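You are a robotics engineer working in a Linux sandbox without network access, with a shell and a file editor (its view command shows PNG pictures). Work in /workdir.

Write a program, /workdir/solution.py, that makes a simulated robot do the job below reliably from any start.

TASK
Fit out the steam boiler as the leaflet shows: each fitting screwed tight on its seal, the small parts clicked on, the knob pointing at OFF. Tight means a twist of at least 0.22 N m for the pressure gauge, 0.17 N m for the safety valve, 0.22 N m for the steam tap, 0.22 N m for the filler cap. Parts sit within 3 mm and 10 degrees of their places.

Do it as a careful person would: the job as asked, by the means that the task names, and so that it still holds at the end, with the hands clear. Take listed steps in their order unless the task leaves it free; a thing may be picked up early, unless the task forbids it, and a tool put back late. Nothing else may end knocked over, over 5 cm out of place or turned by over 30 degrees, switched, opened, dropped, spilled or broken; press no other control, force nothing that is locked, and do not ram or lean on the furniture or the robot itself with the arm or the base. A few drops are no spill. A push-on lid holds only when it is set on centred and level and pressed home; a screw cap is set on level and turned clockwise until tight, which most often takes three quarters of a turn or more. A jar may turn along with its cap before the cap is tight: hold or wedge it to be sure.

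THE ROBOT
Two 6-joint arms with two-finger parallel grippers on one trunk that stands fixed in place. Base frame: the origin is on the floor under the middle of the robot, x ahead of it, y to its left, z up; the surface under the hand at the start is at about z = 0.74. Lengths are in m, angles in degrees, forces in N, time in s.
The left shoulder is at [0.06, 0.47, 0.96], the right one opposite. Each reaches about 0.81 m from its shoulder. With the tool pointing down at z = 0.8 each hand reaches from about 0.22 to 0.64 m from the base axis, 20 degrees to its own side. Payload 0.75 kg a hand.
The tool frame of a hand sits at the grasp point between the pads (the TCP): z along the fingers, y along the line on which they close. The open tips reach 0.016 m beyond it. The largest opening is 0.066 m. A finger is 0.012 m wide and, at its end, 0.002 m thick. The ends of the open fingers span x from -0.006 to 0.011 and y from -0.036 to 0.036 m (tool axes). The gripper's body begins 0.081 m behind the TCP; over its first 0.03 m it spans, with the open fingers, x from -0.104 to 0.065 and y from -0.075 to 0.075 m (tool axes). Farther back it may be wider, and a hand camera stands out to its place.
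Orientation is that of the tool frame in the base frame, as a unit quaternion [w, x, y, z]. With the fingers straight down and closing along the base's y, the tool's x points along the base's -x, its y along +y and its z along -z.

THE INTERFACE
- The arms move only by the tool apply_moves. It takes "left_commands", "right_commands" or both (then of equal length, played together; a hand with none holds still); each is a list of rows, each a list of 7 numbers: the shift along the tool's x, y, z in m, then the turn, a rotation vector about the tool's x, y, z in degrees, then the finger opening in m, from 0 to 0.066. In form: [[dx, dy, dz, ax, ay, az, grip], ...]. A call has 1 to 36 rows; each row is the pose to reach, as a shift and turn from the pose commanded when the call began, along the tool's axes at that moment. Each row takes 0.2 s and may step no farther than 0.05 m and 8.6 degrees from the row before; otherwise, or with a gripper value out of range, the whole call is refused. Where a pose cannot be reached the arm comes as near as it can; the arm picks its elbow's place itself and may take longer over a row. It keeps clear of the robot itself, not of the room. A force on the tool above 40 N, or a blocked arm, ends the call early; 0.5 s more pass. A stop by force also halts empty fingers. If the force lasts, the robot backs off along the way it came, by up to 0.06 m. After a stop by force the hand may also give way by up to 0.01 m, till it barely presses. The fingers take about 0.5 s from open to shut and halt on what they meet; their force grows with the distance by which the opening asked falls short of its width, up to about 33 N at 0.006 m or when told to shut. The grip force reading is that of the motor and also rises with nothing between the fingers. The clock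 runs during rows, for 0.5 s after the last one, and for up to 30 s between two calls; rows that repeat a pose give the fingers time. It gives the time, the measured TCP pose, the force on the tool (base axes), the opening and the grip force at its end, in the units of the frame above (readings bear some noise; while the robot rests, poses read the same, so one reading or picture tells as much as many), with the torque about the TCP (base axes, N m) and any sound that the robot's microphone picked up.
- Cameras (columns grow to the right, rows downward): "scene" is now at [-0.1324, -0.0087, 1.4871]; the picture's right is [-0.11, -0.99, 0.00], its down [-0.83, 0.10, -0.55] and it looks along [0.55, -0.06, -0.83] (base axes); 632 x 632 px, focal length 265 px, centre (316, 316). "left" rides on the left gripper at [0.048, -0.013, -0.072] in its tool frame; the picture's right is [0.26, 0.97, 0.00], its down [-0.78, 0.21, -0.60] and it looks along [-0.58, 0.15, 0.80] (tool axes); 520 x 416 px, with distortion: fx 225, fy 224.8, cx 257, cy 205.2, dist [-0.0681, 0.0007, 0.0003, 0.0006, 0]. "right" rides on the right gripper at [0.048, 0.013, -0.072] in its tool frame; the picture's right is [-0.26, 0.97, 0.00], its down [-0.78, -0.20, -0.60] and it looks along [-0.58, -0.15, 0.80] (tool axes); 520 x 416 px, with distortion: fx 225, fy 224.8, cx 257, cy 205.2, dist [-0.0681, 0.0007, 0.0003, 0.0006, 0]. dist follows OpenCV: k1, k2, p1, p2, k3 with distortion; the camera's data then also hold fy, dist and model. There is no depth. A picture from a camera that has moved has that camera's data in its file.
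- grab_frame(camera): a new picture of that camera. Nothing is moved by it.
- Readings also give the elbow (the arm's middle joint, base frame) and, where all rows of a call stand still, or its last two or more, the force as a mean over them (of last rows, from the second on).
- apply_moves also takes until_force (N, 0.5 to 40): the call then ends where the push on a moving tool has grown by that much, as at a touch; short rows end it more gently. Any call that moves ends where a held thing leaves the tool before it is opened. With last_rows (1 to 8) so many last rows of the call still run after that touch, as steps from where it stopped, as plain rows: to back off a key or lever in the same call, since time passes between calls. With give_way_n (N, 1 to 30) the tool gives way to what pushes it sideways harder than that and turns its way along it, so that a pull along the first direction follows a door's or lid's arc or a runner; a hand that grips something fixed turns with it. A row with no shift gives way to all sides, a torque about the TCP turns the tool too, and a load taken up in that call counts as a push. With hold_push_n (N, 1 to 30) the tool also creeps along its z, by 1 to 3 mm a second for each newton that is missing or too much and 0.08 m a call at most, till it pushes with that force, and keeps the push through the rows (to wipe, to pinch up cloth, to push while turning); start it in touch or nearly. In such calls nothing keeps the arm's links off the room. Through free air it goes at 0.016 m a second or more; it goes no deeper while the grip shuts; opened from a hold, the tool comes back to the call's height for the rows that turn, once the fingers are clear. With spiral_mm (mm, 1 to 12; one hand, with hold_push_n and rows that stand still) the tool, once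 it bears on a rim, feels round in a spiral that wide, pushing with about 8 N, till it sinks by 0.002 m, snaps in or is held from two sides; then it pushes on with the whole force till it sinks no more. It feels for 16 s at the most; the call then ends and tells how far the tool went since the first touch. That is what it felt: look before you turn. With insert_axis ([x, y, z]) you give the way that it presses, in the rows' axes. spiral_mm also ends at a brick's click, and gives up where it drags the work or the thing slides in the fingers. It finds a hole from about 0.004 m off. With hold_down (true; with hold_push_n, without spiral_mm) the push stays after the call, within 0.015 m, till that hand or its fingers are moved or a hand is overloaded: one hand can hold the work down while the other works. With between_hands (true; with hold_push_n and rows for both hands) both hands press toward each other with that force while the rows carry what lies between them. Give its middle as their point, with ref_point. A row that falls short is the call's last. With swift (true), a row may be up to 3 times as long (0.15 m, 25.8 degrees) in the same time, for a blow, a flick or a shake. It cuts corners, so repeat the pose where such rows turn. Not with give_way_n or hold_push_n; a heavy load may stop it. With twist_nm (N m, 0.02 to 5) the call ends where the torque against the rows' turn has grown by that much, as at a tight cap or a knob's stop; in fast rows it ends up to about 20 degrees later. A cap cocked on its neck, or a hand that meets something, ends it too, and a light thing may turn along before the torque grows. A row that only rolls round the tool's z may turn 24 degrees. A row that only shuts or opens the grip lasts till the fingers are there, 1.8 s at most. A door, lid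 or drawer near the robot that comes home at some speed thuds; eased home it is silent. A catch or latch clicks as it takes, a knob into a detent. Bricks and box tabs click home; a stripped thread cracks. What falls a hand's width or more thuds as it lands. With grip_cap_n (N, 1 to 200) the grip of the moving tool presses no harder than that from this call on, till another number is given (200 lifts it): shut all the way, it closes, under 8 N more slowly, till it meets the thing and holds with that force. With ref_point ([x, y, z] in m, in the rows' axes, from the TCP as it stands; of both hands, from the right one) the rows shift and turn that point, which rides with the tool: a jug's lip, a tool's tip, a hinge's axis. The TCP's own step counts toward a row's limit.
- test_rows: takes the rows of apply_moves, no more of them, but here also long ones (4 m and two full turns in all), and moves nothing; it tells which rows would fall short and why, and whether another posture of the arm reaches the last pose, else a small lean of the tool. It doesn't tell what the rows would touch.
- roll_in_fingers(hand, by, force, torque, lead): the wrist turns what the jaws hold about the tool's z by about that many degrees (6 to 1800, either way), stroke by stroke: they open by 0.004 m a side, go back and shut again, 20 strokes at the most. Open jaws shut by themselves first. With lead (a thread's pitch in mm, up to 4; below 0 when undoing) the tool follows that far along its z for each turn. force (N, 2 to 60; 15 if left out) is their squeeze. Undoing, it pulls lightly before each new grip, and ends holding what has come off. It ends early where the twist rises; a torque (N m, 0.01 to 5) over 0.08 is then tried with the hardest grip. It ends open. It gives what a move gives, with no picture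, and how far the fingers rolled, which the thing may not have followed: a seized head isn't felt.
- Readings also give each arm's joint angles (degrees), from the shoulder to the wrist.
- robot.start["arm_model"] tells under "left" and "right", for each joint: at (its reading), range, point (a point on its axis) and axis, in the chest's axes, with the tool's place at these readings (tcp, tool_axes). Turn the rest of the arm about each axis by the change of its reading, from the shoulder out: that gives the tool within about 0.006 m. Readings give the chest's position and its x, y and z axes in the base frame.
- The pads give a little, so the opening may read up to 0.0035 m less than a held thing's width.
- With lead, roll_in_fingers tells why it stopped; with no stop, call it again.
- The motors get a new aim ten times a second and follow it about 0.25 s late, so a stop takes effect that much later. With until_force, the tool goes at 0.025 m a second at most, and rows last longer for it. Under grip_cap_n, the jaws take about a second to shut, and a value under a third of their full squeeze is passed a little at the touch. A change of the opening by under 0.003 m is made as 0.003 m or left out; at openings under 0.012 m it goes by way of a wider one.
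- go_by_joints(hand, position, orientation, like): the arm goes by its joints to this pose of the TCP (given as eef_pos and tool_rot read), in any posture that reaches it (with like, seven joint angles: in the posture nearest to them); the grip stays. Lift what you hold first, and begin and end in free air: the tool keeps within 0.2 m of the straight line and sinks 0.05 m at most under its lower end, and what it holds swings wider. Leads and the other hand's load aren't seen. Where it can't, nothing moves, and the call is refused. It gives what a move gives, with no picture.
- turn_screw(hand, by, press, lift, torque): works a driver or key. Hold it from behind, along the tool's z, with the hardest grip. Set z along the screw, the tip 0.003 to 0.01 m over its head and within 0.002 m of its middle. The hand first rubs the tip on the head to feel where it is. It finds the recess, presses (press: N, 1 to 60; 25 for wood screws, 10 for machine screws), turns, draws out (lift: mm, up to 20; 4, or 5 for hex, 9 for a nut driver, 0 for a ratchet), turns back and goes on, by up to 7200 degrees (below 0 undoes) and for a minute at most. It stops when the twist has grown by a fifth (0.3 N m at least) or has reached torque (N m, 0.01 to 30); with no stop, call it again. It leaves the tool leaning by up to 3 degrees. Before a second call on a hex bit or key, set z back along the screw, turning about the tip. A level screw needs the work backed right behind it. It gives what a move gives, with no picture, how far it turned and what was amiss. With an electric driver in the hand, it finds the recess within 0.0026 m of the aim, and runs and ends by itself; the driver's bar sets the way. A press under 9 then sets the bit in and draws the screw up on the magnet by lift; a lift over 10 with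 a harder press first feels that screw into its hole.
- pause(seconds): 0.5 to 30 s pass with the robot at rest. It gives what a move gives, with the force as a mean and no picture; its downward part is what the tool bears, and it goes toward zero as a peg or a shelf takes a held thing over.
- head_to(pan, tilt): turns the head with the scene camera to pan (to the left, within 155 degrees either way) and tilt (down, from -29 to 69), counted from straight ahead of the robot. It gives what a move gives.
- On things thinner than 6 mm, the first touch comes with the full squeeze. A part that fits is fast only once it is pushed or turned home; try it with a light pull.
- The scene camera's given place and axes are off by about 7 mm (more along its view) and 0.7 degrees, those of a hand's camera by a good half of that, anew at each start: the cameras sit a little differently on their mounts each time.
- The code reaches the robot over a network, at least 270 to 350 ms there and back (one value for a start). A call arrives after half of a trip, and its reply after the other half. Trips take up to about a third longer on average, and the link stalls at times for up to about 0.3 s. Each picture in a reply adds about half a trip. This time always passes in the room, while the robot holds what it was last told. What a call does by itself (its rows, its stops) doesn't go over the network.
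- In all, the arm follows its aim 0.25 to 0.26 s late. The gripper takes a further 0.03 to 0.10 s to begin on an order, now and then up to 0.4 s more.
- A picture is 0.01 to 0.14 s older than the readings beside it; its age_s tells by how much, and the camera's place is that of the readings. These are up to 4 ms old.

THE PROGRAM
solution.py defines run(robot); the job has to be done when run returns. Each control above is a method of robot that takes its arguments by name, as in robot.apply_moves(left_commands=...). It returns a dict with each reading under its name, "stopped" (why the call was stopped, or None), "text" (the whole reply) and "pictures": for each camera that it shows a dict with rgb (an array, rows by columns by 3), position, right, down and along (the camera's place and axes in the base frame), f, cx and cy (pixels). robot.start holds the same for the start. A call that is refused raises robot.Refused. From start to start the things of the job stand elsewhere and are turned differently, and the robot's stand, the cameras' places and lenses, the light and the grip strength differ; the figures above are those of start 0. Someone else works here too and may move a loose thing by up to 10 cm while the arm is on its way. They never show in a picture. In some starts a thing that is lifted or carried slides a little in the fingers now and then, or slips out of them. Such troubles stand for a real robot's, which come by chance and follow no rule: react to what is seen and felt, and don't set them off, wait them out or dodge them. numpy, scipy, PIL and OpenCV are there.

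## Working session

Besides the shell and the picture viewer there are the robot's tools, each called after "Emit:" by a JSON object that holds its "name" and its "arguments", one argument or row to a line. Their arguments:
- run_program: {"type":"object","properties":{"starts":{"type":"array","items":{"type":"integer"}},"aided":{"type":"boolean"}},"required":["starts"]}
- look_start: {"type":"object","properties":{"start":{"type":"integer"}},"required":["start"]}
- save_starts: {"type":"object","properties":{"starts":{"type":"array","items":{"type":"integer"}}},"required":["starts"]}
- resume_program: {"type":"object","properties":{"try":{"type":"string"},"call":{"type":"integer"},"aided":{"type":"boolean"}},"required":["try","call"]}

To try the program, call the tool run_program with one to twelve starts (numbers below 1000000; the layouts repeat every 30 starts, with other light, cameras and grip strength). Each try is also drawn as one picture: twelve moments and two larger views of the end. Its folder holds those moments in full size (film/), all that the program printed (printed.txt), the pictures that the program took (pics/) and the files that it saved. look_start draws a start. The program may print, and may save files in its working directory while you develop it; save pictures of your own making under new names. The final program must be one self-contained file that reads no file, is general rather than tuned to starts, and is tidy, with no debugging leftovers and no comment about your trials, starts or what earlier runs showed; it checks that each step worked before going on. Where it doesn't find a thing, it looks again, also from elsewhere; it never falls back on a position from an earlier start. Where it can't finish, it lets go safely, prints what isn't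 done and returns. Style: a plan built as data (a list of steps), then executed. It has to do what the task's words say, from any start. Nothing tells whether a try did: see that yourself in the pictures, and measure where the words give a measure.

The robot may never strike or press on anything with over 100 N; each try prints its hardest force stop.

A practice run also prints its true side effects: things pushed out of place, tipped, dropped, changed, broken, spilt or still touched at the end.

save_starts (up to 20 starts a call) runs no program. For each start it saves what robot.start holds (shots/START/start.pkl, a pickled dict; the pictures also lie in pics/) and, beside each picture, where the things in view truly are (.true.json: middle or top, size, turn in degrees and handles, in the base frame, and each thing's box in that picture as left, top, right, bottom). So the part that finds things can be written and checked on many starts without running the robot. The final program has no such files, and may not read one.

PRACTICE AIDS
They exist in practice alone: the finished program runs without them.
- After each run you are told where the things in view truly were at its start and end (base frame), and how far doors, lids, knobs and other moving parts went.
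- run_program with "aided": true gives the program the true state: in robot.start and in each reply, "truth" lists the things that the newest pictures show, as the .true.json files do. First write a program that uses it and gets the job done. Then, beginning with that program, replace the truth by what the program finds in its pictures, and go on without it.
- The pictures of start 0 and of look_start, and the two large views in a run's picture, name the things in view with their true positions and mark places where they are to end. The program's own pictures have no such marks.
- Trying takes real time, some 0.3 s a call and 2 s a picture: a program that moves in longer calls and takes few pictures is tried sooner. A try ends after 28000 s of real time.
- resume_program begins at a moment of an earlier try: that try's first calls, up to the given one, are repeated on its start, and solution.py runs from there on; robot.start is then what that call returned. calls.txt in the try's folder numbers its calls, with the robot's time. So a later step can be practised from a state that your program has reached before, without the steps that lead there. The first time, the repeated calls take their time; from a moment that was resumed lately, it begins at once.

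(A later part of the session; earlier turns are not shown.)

```bash
cd /workdir && cat src/g_world.py
```

```text
# ---------------------------------------------------------------------------- what is known of the scene

# The unknowns of the calibration, with their usual sizes: for each arm its joint offsets, its camera's
# mount and its footing; then the height and tilt of the robot's stand, and the boiler's shift and turn.
ARM_DOUBT = [1.0, 0.6, 0.6, 3.0, 2.0, 3.5] + [3.5 * MM] * 3 + [0.35] * 3 + [1.5 * MM] * 3 + [0.15] * 2
DOUBT = np.diag(ARM_DOUBT * 2 + [2 * MM, 0.3, 0.3, 0.012, 0.012, 1.2]) ** 2
OWN = {'left': slice(0, 17), 'right': slice(17, 34)}
CELL = 0.004
LIKELY, SURE = 0.38, 0.72
GRID = np.stack(np.meshgrid(np.arange(0.235, 0.83, CELL), np.arange(-0.66, 0.66, CELL), indexing='ij'), -1)


def from_above(side, point, tilt=0.0, azimuth=0.0, roll=0.0):
    """A tool pose pointing down at a point, leaning outward from the shoulder or by an azimuth from that."""
    outward = heading(np.asarray(point) - SHOULDER[side])
    return shift(*np.moveaxis(point, -1, 0)) @ rot('z', outward + azimuth) @ rot('y', 180 - tilt) @ rot('z', roll)


class World:
    """The arms' true joint angles, the boiler's place and the things' places, all worked out from pictures."""

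    def __init__(self, robot):
        self.robot = robot
        self.arms = {side: Arm(robot, side) for side in SIDES}
        self.things = make_things()
        self.views, self.rng = [], np.random.default_rng(0)
        self.errors, self.doubt = np.zeros(len(DOUBT)), DOUBT
        self.first_views = {}
        self.boiler_guess = self.leaflet = None

    # The calibration

    def mount(self, side, errors):
        return nudge(nominal_mount(side), errors[..., OWN[side]][..., 6:12])

    def stand(self, side, errors):
        zero = 0 * errors[..., :1]
        footing = nudge(np.eye(4), np.concatenate([errors[..., OWN[side]][..., 12:], zero], -1), SHOULDER[side])
        whole = np.concatenate([zero, zero, errors[..., 34:37], zero], -1)
        return nudge(np.eye(4), whole, np.array([0.45, 0, TABLE])) @ footing

    def camera(self, view, errors=None):
        errors = self.errors if errors is None else errors
        tool = forward(view.side, view.read + errors[..., OWN[view.side]][..., :6])
        return self.stand(view.side, errors) @ tool @ self.mount(view.side, errors)

    def boiler_at(self, errors):
        return shift(errors[..., 37], errors[..., 38]) @ self.boiler_guess @ rot('z', errors[..., 39])

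    @property
    def boiler(self):
        return self.boiler_at(self.errors)

    def adopt(self, errors, doubt):
        self.errors, self.doubt = errors, doubt
        for side, arm in self.arms.items():
            arm.offset, arm.mount, arm.stand = errors[OWN[side]][:6], self.mount(side, errors), self.stand(side, errors)

    def calibrate(self, targets, search_with=(), least=0.25):
        """Updates the calibration from (view, shape, place, others), if the pictures bear the fit out."""
        targets = [(view, shape, lambda x, place=place: place(self.errors + x), others)
                   for view, shape, place, others in targets]
        start, reaches = None, (3, 2, 2)
        if search_with:
            backdrops = [Backdrop(view, others) for view, _, _, others in targets]
            seeds = self.rng.multivariate_normal(0 * self.errors, 0.6 * self.doubt, 500)
            start, _ = search(lambda x: np.mean([backdrop.overlap(shape, target[2](x)) for backdrop, target, shapes
                                                 in zip(backdrops, targets, search_with) for shape in shapes], 0),
                              0.3 * self.doubt, seeds, rounds=10)
            reaches = (9, 7, 5, 4, 3, 2, 2)
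        x, doubt, outlines = fit(targets, self.doubt, start, reaches)
        trusted = bool(agreement(outlines) > least and sum(outline.support for outline in outlines) > 40)
        if trusted:
            self.adopt(self.errors + x, doubt)
        return trusted

    def finger_targets(self, view):
        return [(view, finger, lambda errors, s=s: inverse(self.mount(view.side, errors)) @ shift(y=s * view.width / 2),
                 self.hand_bodies(view)[2:]) for finger, s in zip(FINGER, (1, -1))]

    def boiler_target(self, view):
        others = [body for body in self.bodies(view) if body[0] is not BOILER]
        return view, BOILER, lambda errors: inverse(self.camera(view, errors)) @ self.boiler_at(errors), others

    def calibrate_mount(self, view):
        """Fits the camera's mount to the open fingers in its picture."""
        self.first_views[view.side] = view
        found = self.calibrate(self.finger_targets(view), [[finger] for finger in FINGER])
        clear = np.isinf(Backdrop(view, self.hand_bodies(view)).distance)
        view.past_fingers = cv2.erode(clear.astype(np.uint8), np.ones((7, 7))) > 0
        return found

    def calibrate_on_boiler(self, view, searching=False):
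        view.shows_boiler = self.calibrate([self.boiler_target(view)], [[BOILER, BOILER_MARKS]] * searching)
        return view.shows_boiler

    def calibrate_afresh(self, views):
        """Solves for the whole calibration from all these views at once."""
        targets = [self.boiler_target(view) for view in views if view.shows_boiler]
        targets += [target for view in views for target in self.finger_targets(view)]
        errors, doubt, _ = fit(targets, DOUBT, self.errors, (4, 3, 2, 2))
        self.adopt(errors, doubt)

    def find_fixtures(self, picture):
        """A first place for the boiler, and the leaflet's, from a picture of the head camera."""
        view = View(picture)
        back = inverse(pose(picture['position'], np.array([picture['right'], picture['down'], picture['along']]).T))
        backdrop = Backdrop(view, [])

        def place(x, height):
            return shift(x[..., 0], x[..., 1], height + x[..., 2]) @ rot('z', x[..., 3])

        def locate(shapes, xs, ys, height, turn_doubt):
            seeds = np.array([(x, y, 0, 0) for x in xs for y in ys])
            doubt = np.diag([0.008, 0.008, 0.005, turn_doubt]) ** 2
            x, score = search(lambda x: np.mean([backdrop.overlap(shape, back @ place(x, height))
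                                                 for shape in shapes], 0), doubt, seeds)
            x += fit([(view, shapes[0], lambda dx: back @ place(x + dx, height), [])], doubt)[0]
            return place(x * [1, 1, 0, 1], height), score

        across = np.arange(-0.2, 0.21, 0.012)
        boiler, score = locate([BOILER, BOILER_MARKS], np.arange(0.36, 0.61, 0.012), across, TABLE + BOILER_HEIGHT, 1)
        self.boiler_guess = pose(boiler[:3, 3])
        self.leaflet = locate([LEAFLET], np.arange(0.64, 0.79, 0.02), across[::2], TABLE, 4)[0]
        return score > 0.25

    # What stands where

    def placed(self, without=()):
        held = [arm.held for arm in self.arms.values()]
        return [thing for thing in self.things.values()
                if thing.T is not None and thing not in without and thing not in held]

    def bulks(self, without=()):
        bulks = ROOM_BULKS + [LEAFLET_BULK.moved(self.leaflet)] + [bulk.moved(self.boiler) for bulk in BOILER_BULKS]
        return bulks + [bulk.moved(thing.T) for thing in self.placed(without) for bulk in thing.bulks]

    def hand_bodies(self, view):
        back = inverse(self.arms[view.side].mount)
        return [(shape, back @ shift(y=s * view.width / 2)) for pair in (FINGER, KNUCKLE)
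                for shape, s in zip(pair, (1, -1))]

    def bodies(self, view, without=()):
        """All known bodies in the frame of a view's camera."""
        back = inverse(self.camera(view))
        bodies = self.hand_bodies(view) + [(BOILER, back @ self.boiler), (BOILER_FOOT, back @ self.boiler),
                                           (LEAFLET, back @ self.leaflet), (OFF_TABLE, back @ self.boiler)]
        if view.held is not None and view.held not in without:
            bodies.append((view.held.shape, inverse(self.arms[view.side].mount) @ view.in_hand))
        return bodies + [(thing.shape, back @ thing.T) for thing in self.placed(without)]

    def floor(self, xy):
        """The height of what a thing would rest on at these places."""
        supports = [BOILER_BULKS[0].moved(self.boiler)]
        supports += [bulk.moved(thing.T) for thing in self.placed() if thing.colour == WOOD for bulk in thing.bulks]
        height = np.full(xy.shape[:-1], TABLE)
        for bulk in supports:
            inside = bulk.distance(np.concatenate([xy, np.full(height.shape + (1,), bulk.T[2, 3])], -1)) < 0
            height = np.maximum(height, inside * (bulk.T[2, 3] + bulk.half[2]))
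        return height

    # Looking

    def view_of(self, arm, picture):
        view = View(picture)
        view.side, view.read, view.width = arm.side, arm.read, arm.width
        view.held, view.in_hand = arm.held, arm.in_hand
        self.views = self.views[-29:] + [view]
        return view

    def look(self, arm):
        return self.view_of(arm, self.robot.grab_frame(camera=arm.side)['pictures'][arm.side])

    def sharpness(self, side, camera, points, distance):
        """From 0 to 1, how well a hand's camera at that pose shows each point, past its open fingers."""
        view = self.first_views[side]
        local = apply(inverse(camera), points)
        pixels, far = view.project(local), norm(local, axis=1)
        shows = view.contains(pixels, 20) & (local[:, 2] > 0.6 * far) & view.past_fingers[view.cells(pixels, 4)]
        rays = unit(points - camera[:3, 3])
        for solid, T in ((BOILER_BOX, self.boiler), (LEAFLET.solids[0], self.leaflet)):
            shows &= solid.hit(apply(inverse(T), camera[:3, 3]), rays @ T[:3, :3]) > far
        return shows * np.minimum(1, (distance / far) ** 2) * ramp(-rays[:, 2], 0.2, 0.65)

    def coverage(self, views, points, distance):
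        return sum(self.sharpness(view.side, self.camera(view), points, distance) for view in views)

    def vantage(self, arm, points, worth, distance, bulks, unlike=()):
        """How much of what is worth seeing an empty hand's camera can show, and from which joint angles;
        postures like those of the given views count less."""
        count, uniform = 2000, self.rng.uniform
        back = uniform(0.7, 1.25, count) * distance - 0.075
        tools = from_above(arm.side, points[self.rng.choice(len(points), count, p=worth / worth.sum())],
                           uniform(0, 55, count), uniform(-130, 130, count), uniform(-180, 180, count)) \
            @ shift(uniform(-0.05, 0.4, count) * back - 0.01, 0, -back)
        q = arm.joints_for(tools)
        usable = np.flatnonzero((slack(q) > 2) & (tools[:, 1, 3] * SIGN[arm.side] > -0.15))[:250]
        if len(usable):
            usable = usable[clearance(tools[usable], hand_balls(WIDE), bulks) > 0.022][:110]
        gains = np.array([worth @ self.sharpness(arm.side, tools[i] @ arm.mount, points, distance) for i in usable])
        gains /= 1 + np.abs(q[usable] - arm.q).max(1) / 700
        for view in unlike:
            gains *= ramp(norm((q[usable] - view.read) * [2, 1.5, 1.5, 1, 1, 0.7], axis=1), 10, 130)
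        return (gains.max(), q[usable[gains.argmax()]]) if len(gains) else (0.0, None)

    # Finding things

    def refine(self, thing, T, views, doubt, shape=None, reaches=(6, 5, 4, 3, 2, 2)):
        """The pose near T at which the thing's outline lies on the pictures' edges, and how well it does."""
        shape, centre = shape or thing.shape, thing.middle
        scenes = [(view, inverse(self.camera(view)), self.bodies(view, [thing])) for view in views]
        x, _, outlines = fit([(view, shape, lambda x, back=back: back @ vary(T, centre, x), others)
                              for view, back, others in scenes], np.diag(doubt) ** 2, reaches=reaches)
        return vary(T, centre, x), outlines

    def best_spin(self, thing, T, views, shape):
        """T turned about its axis to where a spout, a mark or a corner shows."""
        spins = [T @ rot('z', angle) for angle in np.arange(0, thing.period, 90 if thing.colour == WOOD else 20)]
        scenes = [(view, inverse(self.camera(view)), self.bodies(view, [thing])) for view in views]
        return max(spins or [T], key=lambda spin: sum(Outline(view, shape, back @ spin, others, 3).support
                                                      for view, back, others in scenes))

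    def rest_doubt(self, thing, T, spread, swing):
        """How far a resting thing may be from T, in the order of vary(); on level ground its tilt is known."""
        rim = apply(T, thing.middle)[:2] + thing.shape.radius * rot('z', AZIMUTHS)[:, :2, 0]
        uneven = thing.colour != WOOD and thing.name not in PEG_SEATS and np.ptp(self.floor(rim)) > 0.003
        lying = abs(T[2, 2]) < 0.8
        tipping = 4 if uneven else 2 if lying else 0.3
        return np.array([spread, spread, (4 if uneven else 2) * MM, tipping, tipping, swing if lying else 0.1, 10])

    def sightings(self, thing, backdrops):
        """The places where most views show a patch of the thing's colour."""
        height = thing.resting(thing.tilts[0], 0, 0, 0)
        height = apply(height, thing.shape.skin[0][thing.shape.skin[2] == thing.colour])[:, 2].mean()
        points = np.dstack([GRID, self.floor(GRID) + height])
        seen = weight = 0
        for backdrop in backdrops:
            local = apply(inverse(self.camera(backdrop.view)), points)
            shows, likeness = backdrop.evidence(local, thing.colour)
            shows = shows / (norm(local, axis=-1) ** 2 + 0.05) * 0.1
            seen, weight = seen + shows * likeness, weight + shows
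        size = 0.4 * thing.shape.radius / CELL
        near, wide = (cv2.GaussianBlur(seen / (weight + 0.15), (0, 0), size * k) for k in (1, 2.5))
        response = near - 0.7 * wide
        peaks = (response == cv2.dilate(response, np.ones((2 * int(2 * size) + 3,) * 2))) & (response > 0.06)
        return GRID[peaks][np.argsort(-response[peaks])[:4]]

    def try_at(self, thing, xy, tilt, backdrops):
        """The merit of the best pose for the thing resting near xy at that tilt, and that pose."""
        T, shape = thing.resting(tilt, *xy, self.floor(xy)), thing.whole
        probes = apply(T, shape.centre) + 0.6 * shape.radius * np.vstack([np.eye(3), -np.eye(3)[:2]])
        shown = [self.coverage([backdrop.view], probes, 0.1).mean() for backdrop in backdrops]
        backdrops = [backdrops[i] for i in np.argsort(shown)[::-1][:3] if shown[i] > 0.15 * max(shown)]
        if not backdrops:
            return 0.0, None
        views, lying = [backdrop.view for backdrop in backdrops], 20 < tilt < 160
        backs = [inverse(self.camera(view)) for view in views]

        def overlap(poses):
            return np.mean([backdrop.overlap(shape, back @ poses) for backdrop, back in zip(backdrops, backs)], 0)

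        yaws, spins = range(0, 360 if lying else 1, 20), range(0, thing.period or 1, 90 if lying else 15)
        seeds = np.array([(0, 0, 0, 0, 0, yaw, spin) for yaw in yaws for spin in spins], float)
        doubt = self.rest_doubt(thing, T, 0.002 + 0.12 * shape.radius, 12)
        x, score = search(lambda x: overlap(vary(T, thing.middle, x)), np.diag(doubt) ** 2, seeds)
        best = (0.0, None)
        for flip in (0, 180)[:1 + lying]:
            if score > 0.1 and best[0] < SURE:
                found, _ = self.refine(thing, vary(T, thing.middle, x + flip * np.eye(7)[5]), views, doubt, shape, (6, 4))
                found = self.best_spin(thing, found, views, shape)
                found, outlines = self.refine(thing, found, views, doubt, shape, (4, 3, 2))
                merit = agreement(outlines) + 0.3 * overlap(found[None])[0] - 0.05 * (tilt != thing.tilts[0])
                best = max(best, (merit, found), key=lambda claim: claim[0])
        return best

    def claim(self, thing, backdrops):
        """The merit of the thing's likeliest pose in these views, and that pose."""
        places, board = list(self.sightings(thing, backdrops)), self.things['seal board']
        if thing.name in PEG_SEATS and board.T is not None:
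            places.insert(0, (board.T @ PEG_SEATS[thing.name])[:2, 3])
        best = (0.0, None)
        for tilt in thing.tilts:
            for xy in places:
                if best[0] < SURE:
                    best = max(best, self.try_at(thing, xy, tilt, backdrops), key=lambda found: found[0])
        return best

    def identify(self, views):
        """Places the things that are not yet placed: the wooden ones in turn, then whichever shows best."""
        missing = [thing for thing in self.things.values() if thing.T is None]
        for group in [[t] for t in missing if t.colour == WOOD] + [[t for t in missing if t.colour != WOOD]]:
            claims = {}
            while group:
                if len(claims) < len(group):
                    backdrops = [Backdrop(view, self.bodies(view)) for view in views]
                    claims.update({thing: self.claim(thing, backdrops) for thing in group if thing not in claims})
                winner = max(group, key=lambda thing: claims[thing][0])
                for thing in group: thing.merit = claims[thing][0]
                if claims[winner][0] < LIKELY:
                    break
                winner.T = claims.pop(winner)[1]
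                group.remove(winner)
                claims = {thing: (merit, T) for thing, (merit, T) in claims.items() if T is None or norm(
                    apply(T, thing.middle) - winner.centre) > 0.7 * (thing.shape.radius + winner.shape.radius)}
```

```bash
cd /workdir && cat src/d_solids.py src/e_vision.py
```

```text
# ---------------------------------------------------------------------------- shapes, as cameras see them

RED, GREEN, BLUE, BRASS, STEEL, GREY, BLACK, WHITE, WOOD, VAGUE, HOLE, NOTHING = range(12)


class Solid:
    """A convex body of one material, lofted through rings of corner points."""

    def __init__(self, rings, material):
        a = np.asarray(rings, float)
        b = np.roll(a, -1, 1)
        count, sides = a.shape[:2]
        self.material, self.rings, self.corners = material, a, a.reshape(-1, 3)
        self.centre = self.corners.mean(0)
        self.radius = norm(self.corners - self.centre, axis=1).max()
        caps = [np.cross(a[i], b[i]).sum(0) for i in (0, -1)]
        normals = unit(np.vstack([np.cross(b[1:] - a[:-1], a[1:] - b[:-1]).reshape(-1, 3), caps]))
        on_face = np.vstack([((a[1:] + b[:-1]) / 2).reshape(-1, 3), a[0, 0], a[-1, 0]])
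        self.normals = normals * np.sign(((on_face - self.centre) * normals).sum(1))[:, None]
        self.offsets = (self.normals * on_face).sum(1)
        walls = np.arange((count - 1) * sides).reshape(count - 1, sides)
        bands = np.vstack([np.full(sides, walls.size), walls, np.full(sides, walls.size + 1)])
        self.start = np.vstack([a.reshape(-1, 3), a[:-1].reshape(-1, 3)])
        self.end = np.vstack([b.reshape(-1, 3), a[1:].reshape(-1, 3)])
        self.faces = np.c_[np.r_[bands[:-1].ravel(), walls.ravel()],
                           np.r_[bands[1:].ravel(), np.roll(walls, 1, 1).ravel()]]

    def moved(self, T):
        return Solid(apply(T, self.rings), self.material)

    def hit(self, eye, rays):
        """Distance along each unit ray to this solid, infinite where the ray misses it."""
        slope = rays @ self.normals.T + 1e-12
        t = (self.offsets - self.normals @ eye) / slope
        enter = np.where(slope < 0, t, -np.inf).max(1)
        leave = np.where(slope > 0, t, np.inf).min(1)
        return np.where((enter < leave) & (enter > 0), enter, np.inf)

    def outline(self, eye):
        """Start, end and outward direction of the edges that bound this solid as seen from the eye."""
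        front = self.normals @ eye > self.offsets
        edges = front[self.faces[:, 0]] != front[self.faces[:, 1]]
        return self.start[edges], self.end[edges], self.normals[self.faces[edges]].sum(1)


def lathe(material, profile, at=(0, 0), sides=24, phase=0.0, frame=None):
    """A turned solid from (radius, height) pairs in mm; with few sides, a prism."""
    angles = np.radians(phase + np.arange(sides) * 360 / sides)
    grow = 1 + 3.3 / sides ** 2 if sides > 10 else 1.0
    rings = np.array([np.c_[at[0] + r * grow * np.cos(angles), at[1] + r * grow * np.sin(angles),
                            np.full(sides, z)] for r, z in profile]) * MM
    return Solid(rings if frame is None else apply(frame, rings), material)


def drum(material, radius, low, high, chamfer=0.0, **placing):
    top = [(radius, high - chamfer), (radius - chamfer, high)] if chamfer else [(radius, high)]
    return lathe(material, [(radius, low)] + top, **placing)


def loft(material, *sections):
    """A solid through rectangles, each given as (x span, y span, height) in mm."""
    return Solid(np.array([[(x[0], y[0], z), (x[1], y[0], z), (x[1], y[1], z), (x[0], y[1], z)]
                           for x, y, z in sections]) * MM, material)


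def block(material, x, y, z):
    return loft(material, (x, y, z[0]), (x, y, z[1]))


def ring(material, inner, outer, height, pieces=18):
    """The pieces of a flat ring, from sizes in mm."""
    angles = np.linspace(0, 2 * np.pi, pieces + 1)
    spokes = np.c_[np.cos(angles), np.sin(angles), 0 * angles] * (1 + 3.3 / pieces ** 2)
    return [Solid((np.array([inner * a, outer * a, outer * b, inner * b]) + [[[0, 0, 0]], [[0, 0, height]]]) * MM,
                  material) for a, b in zip(spokes, spokes[1:])]


def within_cone(centres, radii, rays):
    """Which balls each ray from the origin passes through: one row for a ball."""
    along = np.maximum(centres @ rays.T, 0)
    return (centres ** 2).sum(-1)[..., None] - along ** 2 < np.square(radii)[..., None]


class Shape:
    """Solids that move as one."""

    def __init__(self, *solids):
        self.solids = solids
        self.centres = np.array([solid.centre for solid in solids])
        self.radii = np.array([solid.radius for solid in solids])
        self.corners = np.vstack([solid.corners for solid in solids])
        self.centre = (self.corners.min(0) + self.corners.max(0)) / 2
        self.radius = norm(self.corners - self.centre, axis=1).max()

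    @cached_property
    def skin(self):
        """Points spread evenly over the open faces, with their normals and materials; the length
        of a normal is the point's weight, which makes small patches of a colour count for more."""
        rng, samples = np.random.default_rng(0), []
        hulls = [ConvexHull(solid.corners) for solid in self.solids]
        density = 300 / sum(hull.area for hull in hulls)
        for solid, hull in zip(self.solids, hulls):
            a, b, c = np.moveaxis(solid.corners[hull.simplices], 1, 0)
            areas = np.cumsum(norm(np.cross(b - a, c - a), axis=1)) / 2 * density
            faces = np.searchsorted(areas, np.arange(rng.random(), areas[-1]))
            points = np.einsum('nk,nkd->nd', rng.dirichlet([1, 1, 1], len(faces)), solid.corners[hull.simplices[faces]])
            samples.append(np.c_[points, hull.equations[faces, :3], np.full(len(faces), solid.material)])
        samples = np.vstack(samples)
        outside = samples[:, :3] + 0.02 * MM * samples[:, 3:6]
        buried = np.any([(outside @ solid.normals.T < solid.offsets).all(1) for solid in self.solids], 0)
        samples = samples[~buried & (samples[:, 6] < VAGUE)]
        materials = samples[:, 6].astype(int)
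        return samples[:, :3], samples[:, 3:6] / np.sqrt(np.bincount(materials)[materials, None] + 3), materials


def cast(bodies, rays):
    """Distance and material of what each ray meets first; bodies are (shape, pose in the camera's frame)."""
    distance, material = np.full(len(rays), np.inf), np.full(len(rays), NOTHING)
    for shape, T in bodies:
        near = np.flatnonzero(within_cone(apply(T, shape.centre), shape.radius, rays))
        if not len(near):
            continue
        eye, local = -T[:3, 3] @ T[:3, :3], rays[near] @ T[:3, :3]
        for solid, passes in zip(shape.solids, within_cone(shape.centres - eye, shape.radii, local)):
            if passes.any():
                t, which = solid.hit(eye, local[passes]), near[passes]
                closer = t < distance[which]
                distance[which[closer]], material[which[closer]] = t[closer], solid.material
    return distance, material


# ---------------------------------------------------------------------------- fitting shapes to pictures

TONES = np.array([(1 / 3, 1 / 3, 1 / 3), (1, -1, 0), (0.5, 0.5, -1)])


def material_maps(rgb):
    """For each material, how much each pixel looks like it, from 0 to 255."""
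    r, g, b = cv2.split(cv2.GaussianBlur(rgb.astype(np.float32) / 255, (0, 0), 0.7))
    high, low = np.maximum(np.maximum(r, g), b), np.minimum(np.minimum(r, g), b)
    scale = high + 0.06
    red = ramp((r - g - np.maximum(g - b, 0)) / scale, 0.18, 0.36)
    yellow = (g - b) / (g + 0.03)
    gleam = ramp(g / scale, 0.82, 0.88) * ramp(yellow, 0.08, 0.18) * ramp(r, 0.8, 0.95)
    brass = np.maximum(ramp(yellow, 0.41, 0.55) * (r > 0.9 * g) * (r < 2.2 * g), gleam)
    colourless = ramp((high - low + 0.5 * (r - b)) / scale, 0.42, 0.24)
    brown = ramp((r - b) / scale, 0.15, 0.3) * (1 - red) * (1 - brass) * (r > g)
    level = np.quantile(r[brown > 0.9], 0.5) if (brown > 0.9).any() else 0.5
    level = np.clip(level, 0.38, 0.62)
    grey = colourless * ramp(high, 0.13, 0.24)
    dark = np.maximum(ramp(high, 0.27, 0.17), ramp(high / cv2.blur(scale, (15, 15)), 0.72, 0.52))
    black = np.maximum(colourless * ramp(high, 0.75, 0.45), 0.8 * dark * (1 - brass) * (1 - red))
    maps = {RED: red, GREEN: ramp((g - np.maximum(r, b)) / scale, 0.05, 0.22), BLUE: ramp((b - r) / scale, 0.25, 0.45),
            BRASS: brass, STEEL: grey, GREY: grey, BLACK: black,
            WHITE: colourless * ramp(low, 0.5, 0.72), WOOD: brown * ramp(r / level, 1.25, 1.5), VAGUE: 0 * r, HOLE: 0 * r,
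            NOTHING: brown * (1 - black)}
    return np.array([(maps[material] * 255).astype(np.uint8) for material in range(NOTHING + 1)])


class View:
    """One picture and the lens that took it."""

    def __init__(self, picture):
        self.rgb = np.ascontiguousarray(picture['rgb'], np.uint8)
        self.size = np.array(self.rgb.shape[1::-1])
        self.focal = np.array([picture['f'], picture.get('fy', picture['f'])])
        self.middle = np.array([picture['cx'], picture['cy']])
        self.distortion = picture.get('dist', np.zeros(5))
        self.maps = material_maps(self.rgb)

    def project(self, points):
        x, y = np.moveaxis(points[..., :2] / np.maximum(points[..., 2:], 1e-3), -1, 0)
        k1, k2, p1, p2 = self.distortion[:4]
        square = np.minimum(x * x + y * y, 3.6)
        radial = 1 + square * (k1 + k2 * square)
        return np.stack([x * radial + 2 * p1 * x * y + p2 * (square + 2 * x * x),
                         y * radial + 2 * p2 * x * y + p1 * (square + 2 * y * y)], -1) * self.focal + self.middle

    def rays(self, pixels):
        rays = np.c_[(pixels - self.middle) / self.focal, np.ones(len(pixels))]
        for _ in range(8):
            rays[:, :2] += (pixels - self.project(rays)) / self.focal
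        return unit(rays)

    def contains(self, pixels, border=4):
        return ((pixels > border) & (pixels < self.size - 1 - border)).all(-1)

    def cells(self, pixels, cell=1):
        """Row and column indices of the cells that hold these pixels."""
        index = ((np.clip(pixels, 0, self.size - 1) + 0.5) / cell).astype(int)
        return index[..., 1], index[..., 0]

    def likeness(self, materials, pixels):
        return self.maps[(materials, *self.cells(pixels))] / 255


class Backdrop:
    """What the known bodies hide in a view, and which colours they account for."""
    CELL = 4

    def __init__(self, view, bodies):
        columns, rows = -(-view.size // self.CELL)
        pixels = (np.mgrid[:rows, :columns][::-1].reshape(2, -1).T + 0.5) * self.CELL - 0.5
        distance, material = (a.reshape(rows, columns) for a in cast(bodies, view.rays(pixels)))
        self.view, self.distance = view, distance
        colourless = (STEEL, GREY, BLACK, WHITE)
        self.fresh = np.array([cv2.erode((~np.isin(material, colourless if kind in colourless else kind))
                                         .astype(np.uint8), np.ones((3, 3))) for kind in range(NOTHING + 1)])

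    def evidence(self, points, materials):
        """For points in the camera's frame: whether each would show, and whether its material shows there."""
        pixels = self.view.project(points)
        cells = self.view.cells(pixels, self.CELL)
        shows = self.view.contains(pixels) & (self.distance[cells] > norm(points, axis=-1) * 0.95 - 0.004)
        return shows * self.fresh[(materials, *cells)], self.view.likeness(materials, pixels)

    def overlap(self, shape, poses):
        """How well the shape, at each pose, covers pixels of its own colours: 1 at best, 0 where unseen."""
        points, normals, materials = shape.skin
        points = apply(poses, points)
        facing = np.maximum(-(normals @ np.swapaxes(poses[:, :3, :3], 1, 2) * unit(points)).sum(-1), 0)
        shows, likeness = self.evidence(points, materials)
        return (facing * shows * (likeness - 0.35) / 0.65).sum(1) / (facing.sum(1) + 1e-9)


def search(score, covariance, seeds=None, rounds=8):
    """The parameters that score best near any of the seeds, bred from the best so far in ever smaller steps."""
    rng = np.random.default_rng(0)
    root = np.linalg.cholesky(covariance)
    seeds = np.zeros((1, len(root))) if seeds is None else seeds
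    kept = np.c_[np.zeros(seeds.shape), seeds, score(seeds)]
    for i in range(rounds):
        young = np.resize(kept, (max(160, 3 * len(kept)), kept.shape[1]))
        z, seed = np.split(young[:, :-1], 2, axis=1)
        z += rng.normal(size=z.shape) * (rng.random(z.shape) < 0.6) * 1.2 * 0.7 ** i
        young[:, -1] = score(seed + z @ root.T) - 0.006 * (z ** 2).sum(1)
        kept = np.vstack([kept, young])
        kept = kept[np.argsort(-kept[:, -1])[:max(4, 32 >> i // 2)]]
    z, seed = np.split(kept[0, :-1], 2)
    return seed + root @ z, kept[0, -1]


class Outline:
    """The open outline of a shape in a view, and the picture's edges that lie nearest to it."""

    def __init__(self, view, shape, T, others, reach):
        eye = -T[:3, 3] @ T[:3, :3]
        edges = [solid.outline(eye) for solid in shape.solids]
        inner = np.repeat([solid.material for solid in shape.solids], [len(edge[0]) for edge in edges])
        start, end, outward = (np.vstack(column) for column in zip(*edges))
        start, end, outward = apply(T, start), apply(T, end), outward @ T[:3, :3].T
        lengths = norm(np.cross(unit(start), unit(end)), axis=1) * view.focal[0]
        marks = np.arange(1.0, lengths.sum(), max(2.5, lengths.sum() / 700))
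        i = np.searchsorted(np.cumsum(lengths), marks)
        points = end[i] + ((np.cumsum(lengths)[i] - marks) / lengths[i])[:, None] * (start - end)[i]
        framed = view.contains(view.project(points)) & (points[:, 2] > 0.55 * norm(points[:, :2], axis=1))
        points, i = points[framed], i[framed]
        side = unit(np.cross(points, (end - start)[i]))
        side *= np.sign((side * outward[i]).sum(1) + 1e-12)[:, None] / view.focal[0]
        rays = np.vstack([unit(unit(points) + k * side) for k in (-1.5, 0.3, 1.5)])
        distance, material = (a.reshape(3, -1) for a in cast([(shape, T)] + others, rays))
        depth = norm(points, axis=1)
        open_ = (material[0] == inner[i]) & (material[2] != inner[i]) & (material[1] == material[2]) \
            & (distance[1] > depth - 0.0015) & (distance[2] > depth - 0.006)
        self.points, self.count = points[open_], open_.sum()
        if self.count:
            self.match(view, unit(end - start)[i][open_], side[open_], inner[i][open_], material[2][open_], reach)

    def match(self, view, tangent, side, inner, outer, reach):
        pixels = view.project(self.points)
        along = unit(view.project(self.points + 1e-4 * tangent) - pixels)
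        across = along[:, ::-1] * [1, -1]
        across *= np.sign(((view.project(self.points + 0.02 * side) - pixels) * across).sum(1))[:, None]
        steps = np.arange(-reach - 2, reach + 2.01, 0.5)
        line = pixels[:, None] + steps[:, None] * across[:, None]
        tones = sum(cv2.remap(view.rgb, (line + k * along[:, None]).astype(np.float32), None, cv2.INTER_CUBIC,
                              borderMode=cv2.BORDER_REPLICATE) / 765 for k in (-0.8, 0, 0.8)) @ TONES.T
        slope = norm(tones[:, 2:] - tones[:, :-2], axis=2)
        before, here, after = slope[:, 2:-4], slope[:, 3:-3], slope[:, 4:-2]
        fall = [maps[:, :-8] - maps[:, 8:] for maps in (view.likeness(m[:, None], line) for m in (inner, outer))]
        contrast = np.clip(np.maximum(fall[0], 0.5 * (fall[0] - fall[1])), 0, 1)
        merit = here / (here + 0.08) * (0.4 + 0.6 * contrast) * np.exp(-0.5 * (steps[4:-4] / (0.8 * reach)) ** 2)
        merit *= (here >= before) & (here > after)
        best = np.arange(self.count), merit.argmax(1)
        a, b, c = before[best], here[best], after[best]
        self.offset = steps[4:-4][best[1]] + 0.25 * np.clip((a - c) / (a - 2 * b + c - 1e-9), -2, 2)
        self.weight = (merit[best] > 0) * b ** 2 / (b ** 2 + 0.04 ** 2) * (0.4 + 0.6 * contrast[best])
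        moves = [np.broadcast_to(axis, self.points.shape) for axis in np.eye(3)]
        moves += [np.radians(np.cross(axis, self.points)) for axis in np.eye(3)]
        self.rates = np.stack([((view.project(self.points + 1e-6 * move) - pixels) * across).sum(1) * 1e6
                               for move in moves], 1)

    @property
    def support(self):
        """How many points of the outline lie on an edge of the right colours."""
        return (self.weight * np.exp(-(self.offset / 1.2) ** 2)).sum() if self.count else 0.0


VIEW_DOUBT = np.diag([0.15 * MM] * 3 + [0.07] * 3) ** 2


def fit(targets, covariance, x=None, reaches=(6, 5, 4, 3, 2, 2)):
    """Moves parameters till outlines lie on edges. A target is (view, shape, place, other bodies), where
    place(x) is the shape's pose in that view. Returns the parameters, their covariance and the outlines."""
    prior = np.linalg.inv(covariance)
    x = np.zeros(len(prior)) if x is None else x
    probe = np.sqrt(np.diag(covariance)) * 1e-3
    for reach in reaches:
        outlines, terms = [], []
        for view, shape, place, others in targets:
            poses = place(np.vstack([x, x + np.diag(probe)]))
            outlines.append(Outline(view, shape, poses[0], others, reach))
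            if outlines[-1].count > 5:
                moves = poses[1:] @ inverse(poses[0])
                terms.append((outlines[-1], np.c_[moves[:, :3, 3], turn_of(moves[:, :3, :3])].T / probe))
        twists = [np.zeros(6) for _ in terms]
        for width in (0.8, 0.5, 0.35, 0.3):
            information, pull, sums = prior.copy(), -prior @ x, []
            for (outline, chain), twist in zip(terms, twists):
                weight = outline.weight / (1 + ((outline.rates @ twist - outline.offset) / (width * reach)) ** 2) ** 2
                H, g = outline.rates.T @ (weight[:, None] * outline.rates), outline.rates.T @ (weight * outline.offset)
                soften = np.linalg.inv(np.eye(6) + H @ VIEW_DOUBT)
                sums.append((soften @ H, soften @ g))
                information += chain.T @ sums[-1][0] @ chain
                pull += chain.T @ sums[-1][1]
            step = np.linalg.solve(information, pull)
            twists = [chain @ step + VIEW_DOUBT @ (g - H @ chain @ step) for (_, chain), (H, g) in zip(terms, sums)]
        x = x + step
    return x, np.linalg.inv(information), outlines


def agreement(outlines):
    """The share of the outlines that the pictures bear out."""
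    return sum(outline.support for outline in outlines) / (sum(outline.count for outline in outlines) + 10)


def vary(T, centre, x):
    """T turned about its own z by x[6], then nudged by x[:6] about a centre given in its own frame."""
    return nudge(T, x[..., :6], apply(T, centre)) @ rot('z', x[..., 6])
```

```bash
cd /workdir && cat runs/063_start0/printed.txt | cut -c1-170
```

```text
ck survey 48
missing []
== black seal t113
 plan black seal c48 cost 0.4 left hold 0 final True tilts 0 0
 #1 confirm 0.64/0.84 black seal d=[-3.   0.6  0.2 -0.   0.   1.7] tilt 0.1 (0)
 #2 confirm 0.63/0.82 black seal d=[ 0.   0.1 -0.   0.   0.2 -0. ] tilt 0.1 (0)
 #3 hand 0.75/0.93 black seal d=[ 0.6  0.  -1.2 -0.2  0.7 -1.3] tilt 0.8 (1)
 #4 hand 0.77/0.80 black seal d=[-0.  -0.   0.   0.1  0.  -1.1] tilt 0.2 (0)
 #5 boiler 0.69/0.00 [-1.2  0.   0.9  0.   0.2 -0.2]
 #6 hand 0.74/0.79 black seal d=[ 0.  0. -0. -0. -0.  0.] tilt 0.0 (0)
 #7 boiler 0.68/0.00 [-1.5 -0.   0.2  0.3  0.3 -0.1]
  peck c84 [0. 0.] err [ 0.1 -0.4 -4.3 -0.2 -0.   0.2] w 49.0 [0.402, 0.105, 0.87] y-112.0 t7 
 #8 boiler 0.66/0.00 [-1.2  0.1  0.4  0.3  0.3  0. ]
 #9 inspect 0.57/0.62 black seal d=[  0.2   0.3 -14.2  -2.8  -3.4   2.8] tilt 4.2 (12)
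  seat c87 [ 0.2 -0.3 11.3] tilt 4.6 head 3 [0.403, 0.105, 0.852] y-115.0 t12
 #10 boiler 0.66/0.00 [-1.  -0.3  1.1  0.1  0.1 -0.1]
 #11 boiler 0.64/0.00 [-1.3  0.2  0.2  0.3  0.1 -0.1]
  press 6 [-0.2  0.7  7.1] [ 5. -5.  4.] [0.403, 0.105, 0.852] y-115.0 t12 
  press 10 [-0.1  1.   5.6] [ 8. -9.  8.] [0.403, 0.105, 0.852] y-115.0 t11 
  press 14 [-1.4  2.7  1.6] [ 3. -2.  6.] [0.404, 0.105, 0.847] y-115.0 t0 
  press 18 [-1.9  2.5 -0.3] [-9. 10. 11.] [0.404, 0.105, 0.847] y-115.0 t0 
  press 22 [-1.9  2.3 -0.4] [-10.  11.  14.] [0.404, 0.105, 0.847] y-115.0 t0 
  press 26 [-1.9  2.3 -0.4] [-8. 10. 16.] [0.404, 0.105, 0.847] y-115.0 t0 
  press 29 [-1.8  2.3 -0.5] [ 4. -3. 24.] [0.404, 0.105, 0.847] y-115.0 t0 
  press 32 [-1.8  2.4 -0.6] [ 4. -4. 25.] [0.404, 0.105, 0.847] y-115.0 t0 
  press 34 [-1.7  2.2 -0.7] [10. -8. 32.] [0.404, 0.105, 0.847] y-115.0 t0 
  press 36 [-1.7  2.2 -0.7] [-3.  4. 28.] [0.404, 0.105, 0.847] y-115.0 t0 
 #12 boiler 0.65/0.00 [-1.2 -0.1  0.3  0.1  0.3  0. ]
 #13 inspect 0.55/0.61 black seal d=[-0.1  0.   0.3 -0.1  3.9 -0.3] tilt 3.0 (0)
  seat c112 [ 1.1 -0.2  4.7] tilt 3.1 head 2 [0.404, 0.105, 0.847] y-115.0 t0
ck black_seal 112
== green seal t215
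 plan green seal c112 cost 7.7 left hold 0 final False tilts 0 0
 #14 confirm 0.83/1.11 green seal d=[-4.4  0.9  0.2 -0.   0.   7.4] tilt 0.1 (0)
 #15 confirm 0.83/1.08 green seal d=[ 0.  -0.2  0.1 -0.1  0.2  1.6] tilt 0.3 (0)
TROUBLE the left arm was stopped c125 [0.519, 0.345, 0.776] y-118.0 t1
== red seal t239
 plan red seal c127 cost 0.8 left hold 0 final True tilts 30 30
 #16 confirm 0.68/0.94 red seal d=[-4.6  0.6 -0.3  0.  -0.   2.3] tilt 0.2 (0)
 #17 confirm 0.65/0.89 red seal d=[ 0.1 -0.2 -0.1  0.1  0.   0.9] tilt 0.2 (0)
 #18 hand 0.71/1.00 red seal d=[-0.1  0.   0.2 -0.4 -0.9 -0.2] tilt 0.3 (1)
 #19 hand 0.73/1.02 red seal d=[ 0.  -0.  -0.  -0.5 -0.  -0.3] tilt 0.7 (0)
 #20 boiler 0.63/0.00 [-0.5  2.2 -0.6  0.2 -0.   0.1]
 #21 hand 0.70/0.98 red seal d=[-0.1  0.   0.  -0.1  0.2  1.8] tilt 0.4 (0)
 #22 boiler 0.65/0.00 [-0.8  0.9 -0.8  0.1  0.   0.1]
  peck c157 [0. 0.] err [ 0.6  0.2 -0.5 -0.1  0.   0. ] w 24.8 [0.495, 0.006, 0.863] y147.0 t0 
 #23 boiler 0.62/0.00 [-0.4  1.1 -0.9  0.   0.1 -0.1]
 #24 inspect 0.78/1.05 red seal d=[ 0.2  0.3 -0.1  0.5  0.   0.8] tilt 0.5 (0)
  seat c160 [ 0.3  0.4 21. ] tilt 0.4 head -89 [0.495, 0.006, 0.863] y147.0 t0
 #25 boiler 0.56/0.00 [ 1.  -0.4  1.7  0.4 -0.2 -0.3]
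 #26 boiler 0.63/0.00 [ 0.3 -0.1 -0.  -0.2  0.1 -0.1]
  press 6 [ 0.1 -0.7 15.2] [ 7. -8.  3.] [0.495, 0.006, 0.862] y147.0 t11 
  press 10 [-0.6 -0.3 13.3] [ 12. -14.   9.] [0.495, 0.006, 0.86] y147.0 t21 
  press 14 [-0.7 -0.  12.7] [ 10. -11.  10.] [0.495, 0.006, 0.86] y147.0 t23 
  press 18 [-1.   0.3 12.4] [ 6. -8. 13.] [0.495, 0.006, 0.86] y147.0 t24 
  press 22 [-1.4  0.4 12.2] [ 13. -14.  16.] [0.495, 0.006, 0.86] y147.0 t24 
  press 26 [-2.4  1.1 11.4] [-5.  4. 15.] [0.495, 0.006, 0.86] y147.0 t25 
  press 29 [-2.5  1.5 10.7] [ 12. -16.  26.] [0.495, 0.006, 0.859] y147.0 t25 
  press 32 [-2.6  1.3 10.4] [ 14. -18.  28.] [0.495, 0.005, 0.859] y147.0 t26 
 #27 boiler 0.64/0.00 [ 0.4  0.1  0.4 -0.   0.  -0.1]
 #28 inspect 0.63/0.93 red seal d=[-0.1 -1.   6.1 -1.1  0.3  2.7] tilt 0.7 (25)
  seat c185 [-0.2 -0.8 10.3] tilt 0.7 head -86 [0.495, 0.005, 0.859] y147.0 t25
TROUBLE the red seal is not down on its seat c185 [0.495, 0.005, 0.859] y147.0 t25
== blue seal t321
 plan blue seal c187 cost 0.2 left hold 0 final True tilts 15 15
 #29 confirm 0.79/1.02 blue seal d=[-4.1  2.5  0.9 -0.   0.1 -5.6] tilt 0.2 (0)
 #30 confirm 0.69/0.91 blue seal d=[ 0.2 -0.1 -0.6 -0.1  0.1  0.1] tilt 0.1 (0)
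 #31 hand 0.72/0.95 blue seal d=[-0.1 -0.4 -0.3 -0.2  1.7 -0.4] tilt 2.2 (4)
 #32 hand 0.72/0.98 blue seal d=[-0.1  0.1  0.1 -1.1  0.2  0.2] tilt 1.1 (2)
 #33 boiler 0.58/0.00 [-1.4  1.3 -0.   0.4  0.  -0.2]
 #34 hand 0.76/1.00 blue seal d=[ 0.  -0.  -0.1 -0.3  0.4  0.7] tilt 0.6 (2)
 #35 boiler 0.58/0.00 [-1.2  0.8 -0.4  0.2  0.  -0.1]
  peck c210 [0. 0.] err [-0.3  0.4  0.6  0.1  0.3  0.2] w 22.7 [0.494, 0.106, 0.865] y-42.0 t1 
 #36 boiler 0.56/0.00 [-0.9  0.7 -0.4  0.3 -0.3 -0.1]
 #37 inspect 0.79/1.03 blue seal d=[-0.5  0.4 -1.6  0.6  1.4 -0.7] tilt 2.0 (1)
  seat c213 [-1.   1.  20.5] tilt 2.1 head 74 [0.494, 0.106, 0.863] y-42.0 t1
 #38 boiler 0.43/0.00 [ 0.4  1.   1.4  0.1 -0.2  0.4]
 #39 boiler 0.50/0.00 [ 0.2  0.2 -0.4 -0.   0.2 -0. ]
  press 6 [-0.4 -0.1 16.6] [ 1. -2.  3.] [0.494, 0.106, 0.863] y-42.0 t1 
  press 10 [-1.   0.3 14.6] [-1.  1.  3.] [0.494, 0.106, 0.862] y-43.0 t14 
  press 14 [-0.6 -0.2 12.7] [-0. -0.  6.] [0.494, 0.106, 0.86] y-43.0 t15 
  press 18 [-1.4  0.9 11.5] [-8.  6.  7.] [0.495, 0.106, 0.859] y-43.0 t15 
  press 22 [-3.3  1.9  5.8] [ 5. -4. 11.] [0.495, 0.106, 0.854] y-43.0 t14 
  press 26 [-3.2  1.8  1.4] [ 13. -12.  18.] [0.495, 0.106, 0.849] y-43.0 t13 
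  press 29 [-2.3  1.7  0.1] [-4.  6. 17.] [0.495, 0.106, 0.847] y-42.0 t0 
  press 32 [-2.1  1.6 -0.2] [ 14. -11.  29.] [0.495, 0.106, 0.847] y-42.0 t0 
  press 34 [-2.1  1.7 -0.2] [ 8. -9. 28.] [0.495, 0.106, 0.847] y-42.0 t0 
  press 36 [-2.1  1.6 -0.3] [ 2. -1. 28.] [0.495, 0.106, 0.847] y-42.0 t0 
 #40 boiler 0.47/0.00 [ 2.1  0.7  2.4  0.2 -0.2 -0.1]
 #41 inspect 0.75/0.96 blue seal d=[ 1.7 -0.3 -0.1 -0.1 -0.7 -2.7] tilt 1.4 (0)
  seat c239 [-1.4  0.   2.1] tilt 1.5 head 72 [0.495, 0.106, 0.847] y-42.0 t0
TROUBLE the blue seal is not down on its seat c239 [0.495, 0.106, 0.847] y-42.0 t0
```

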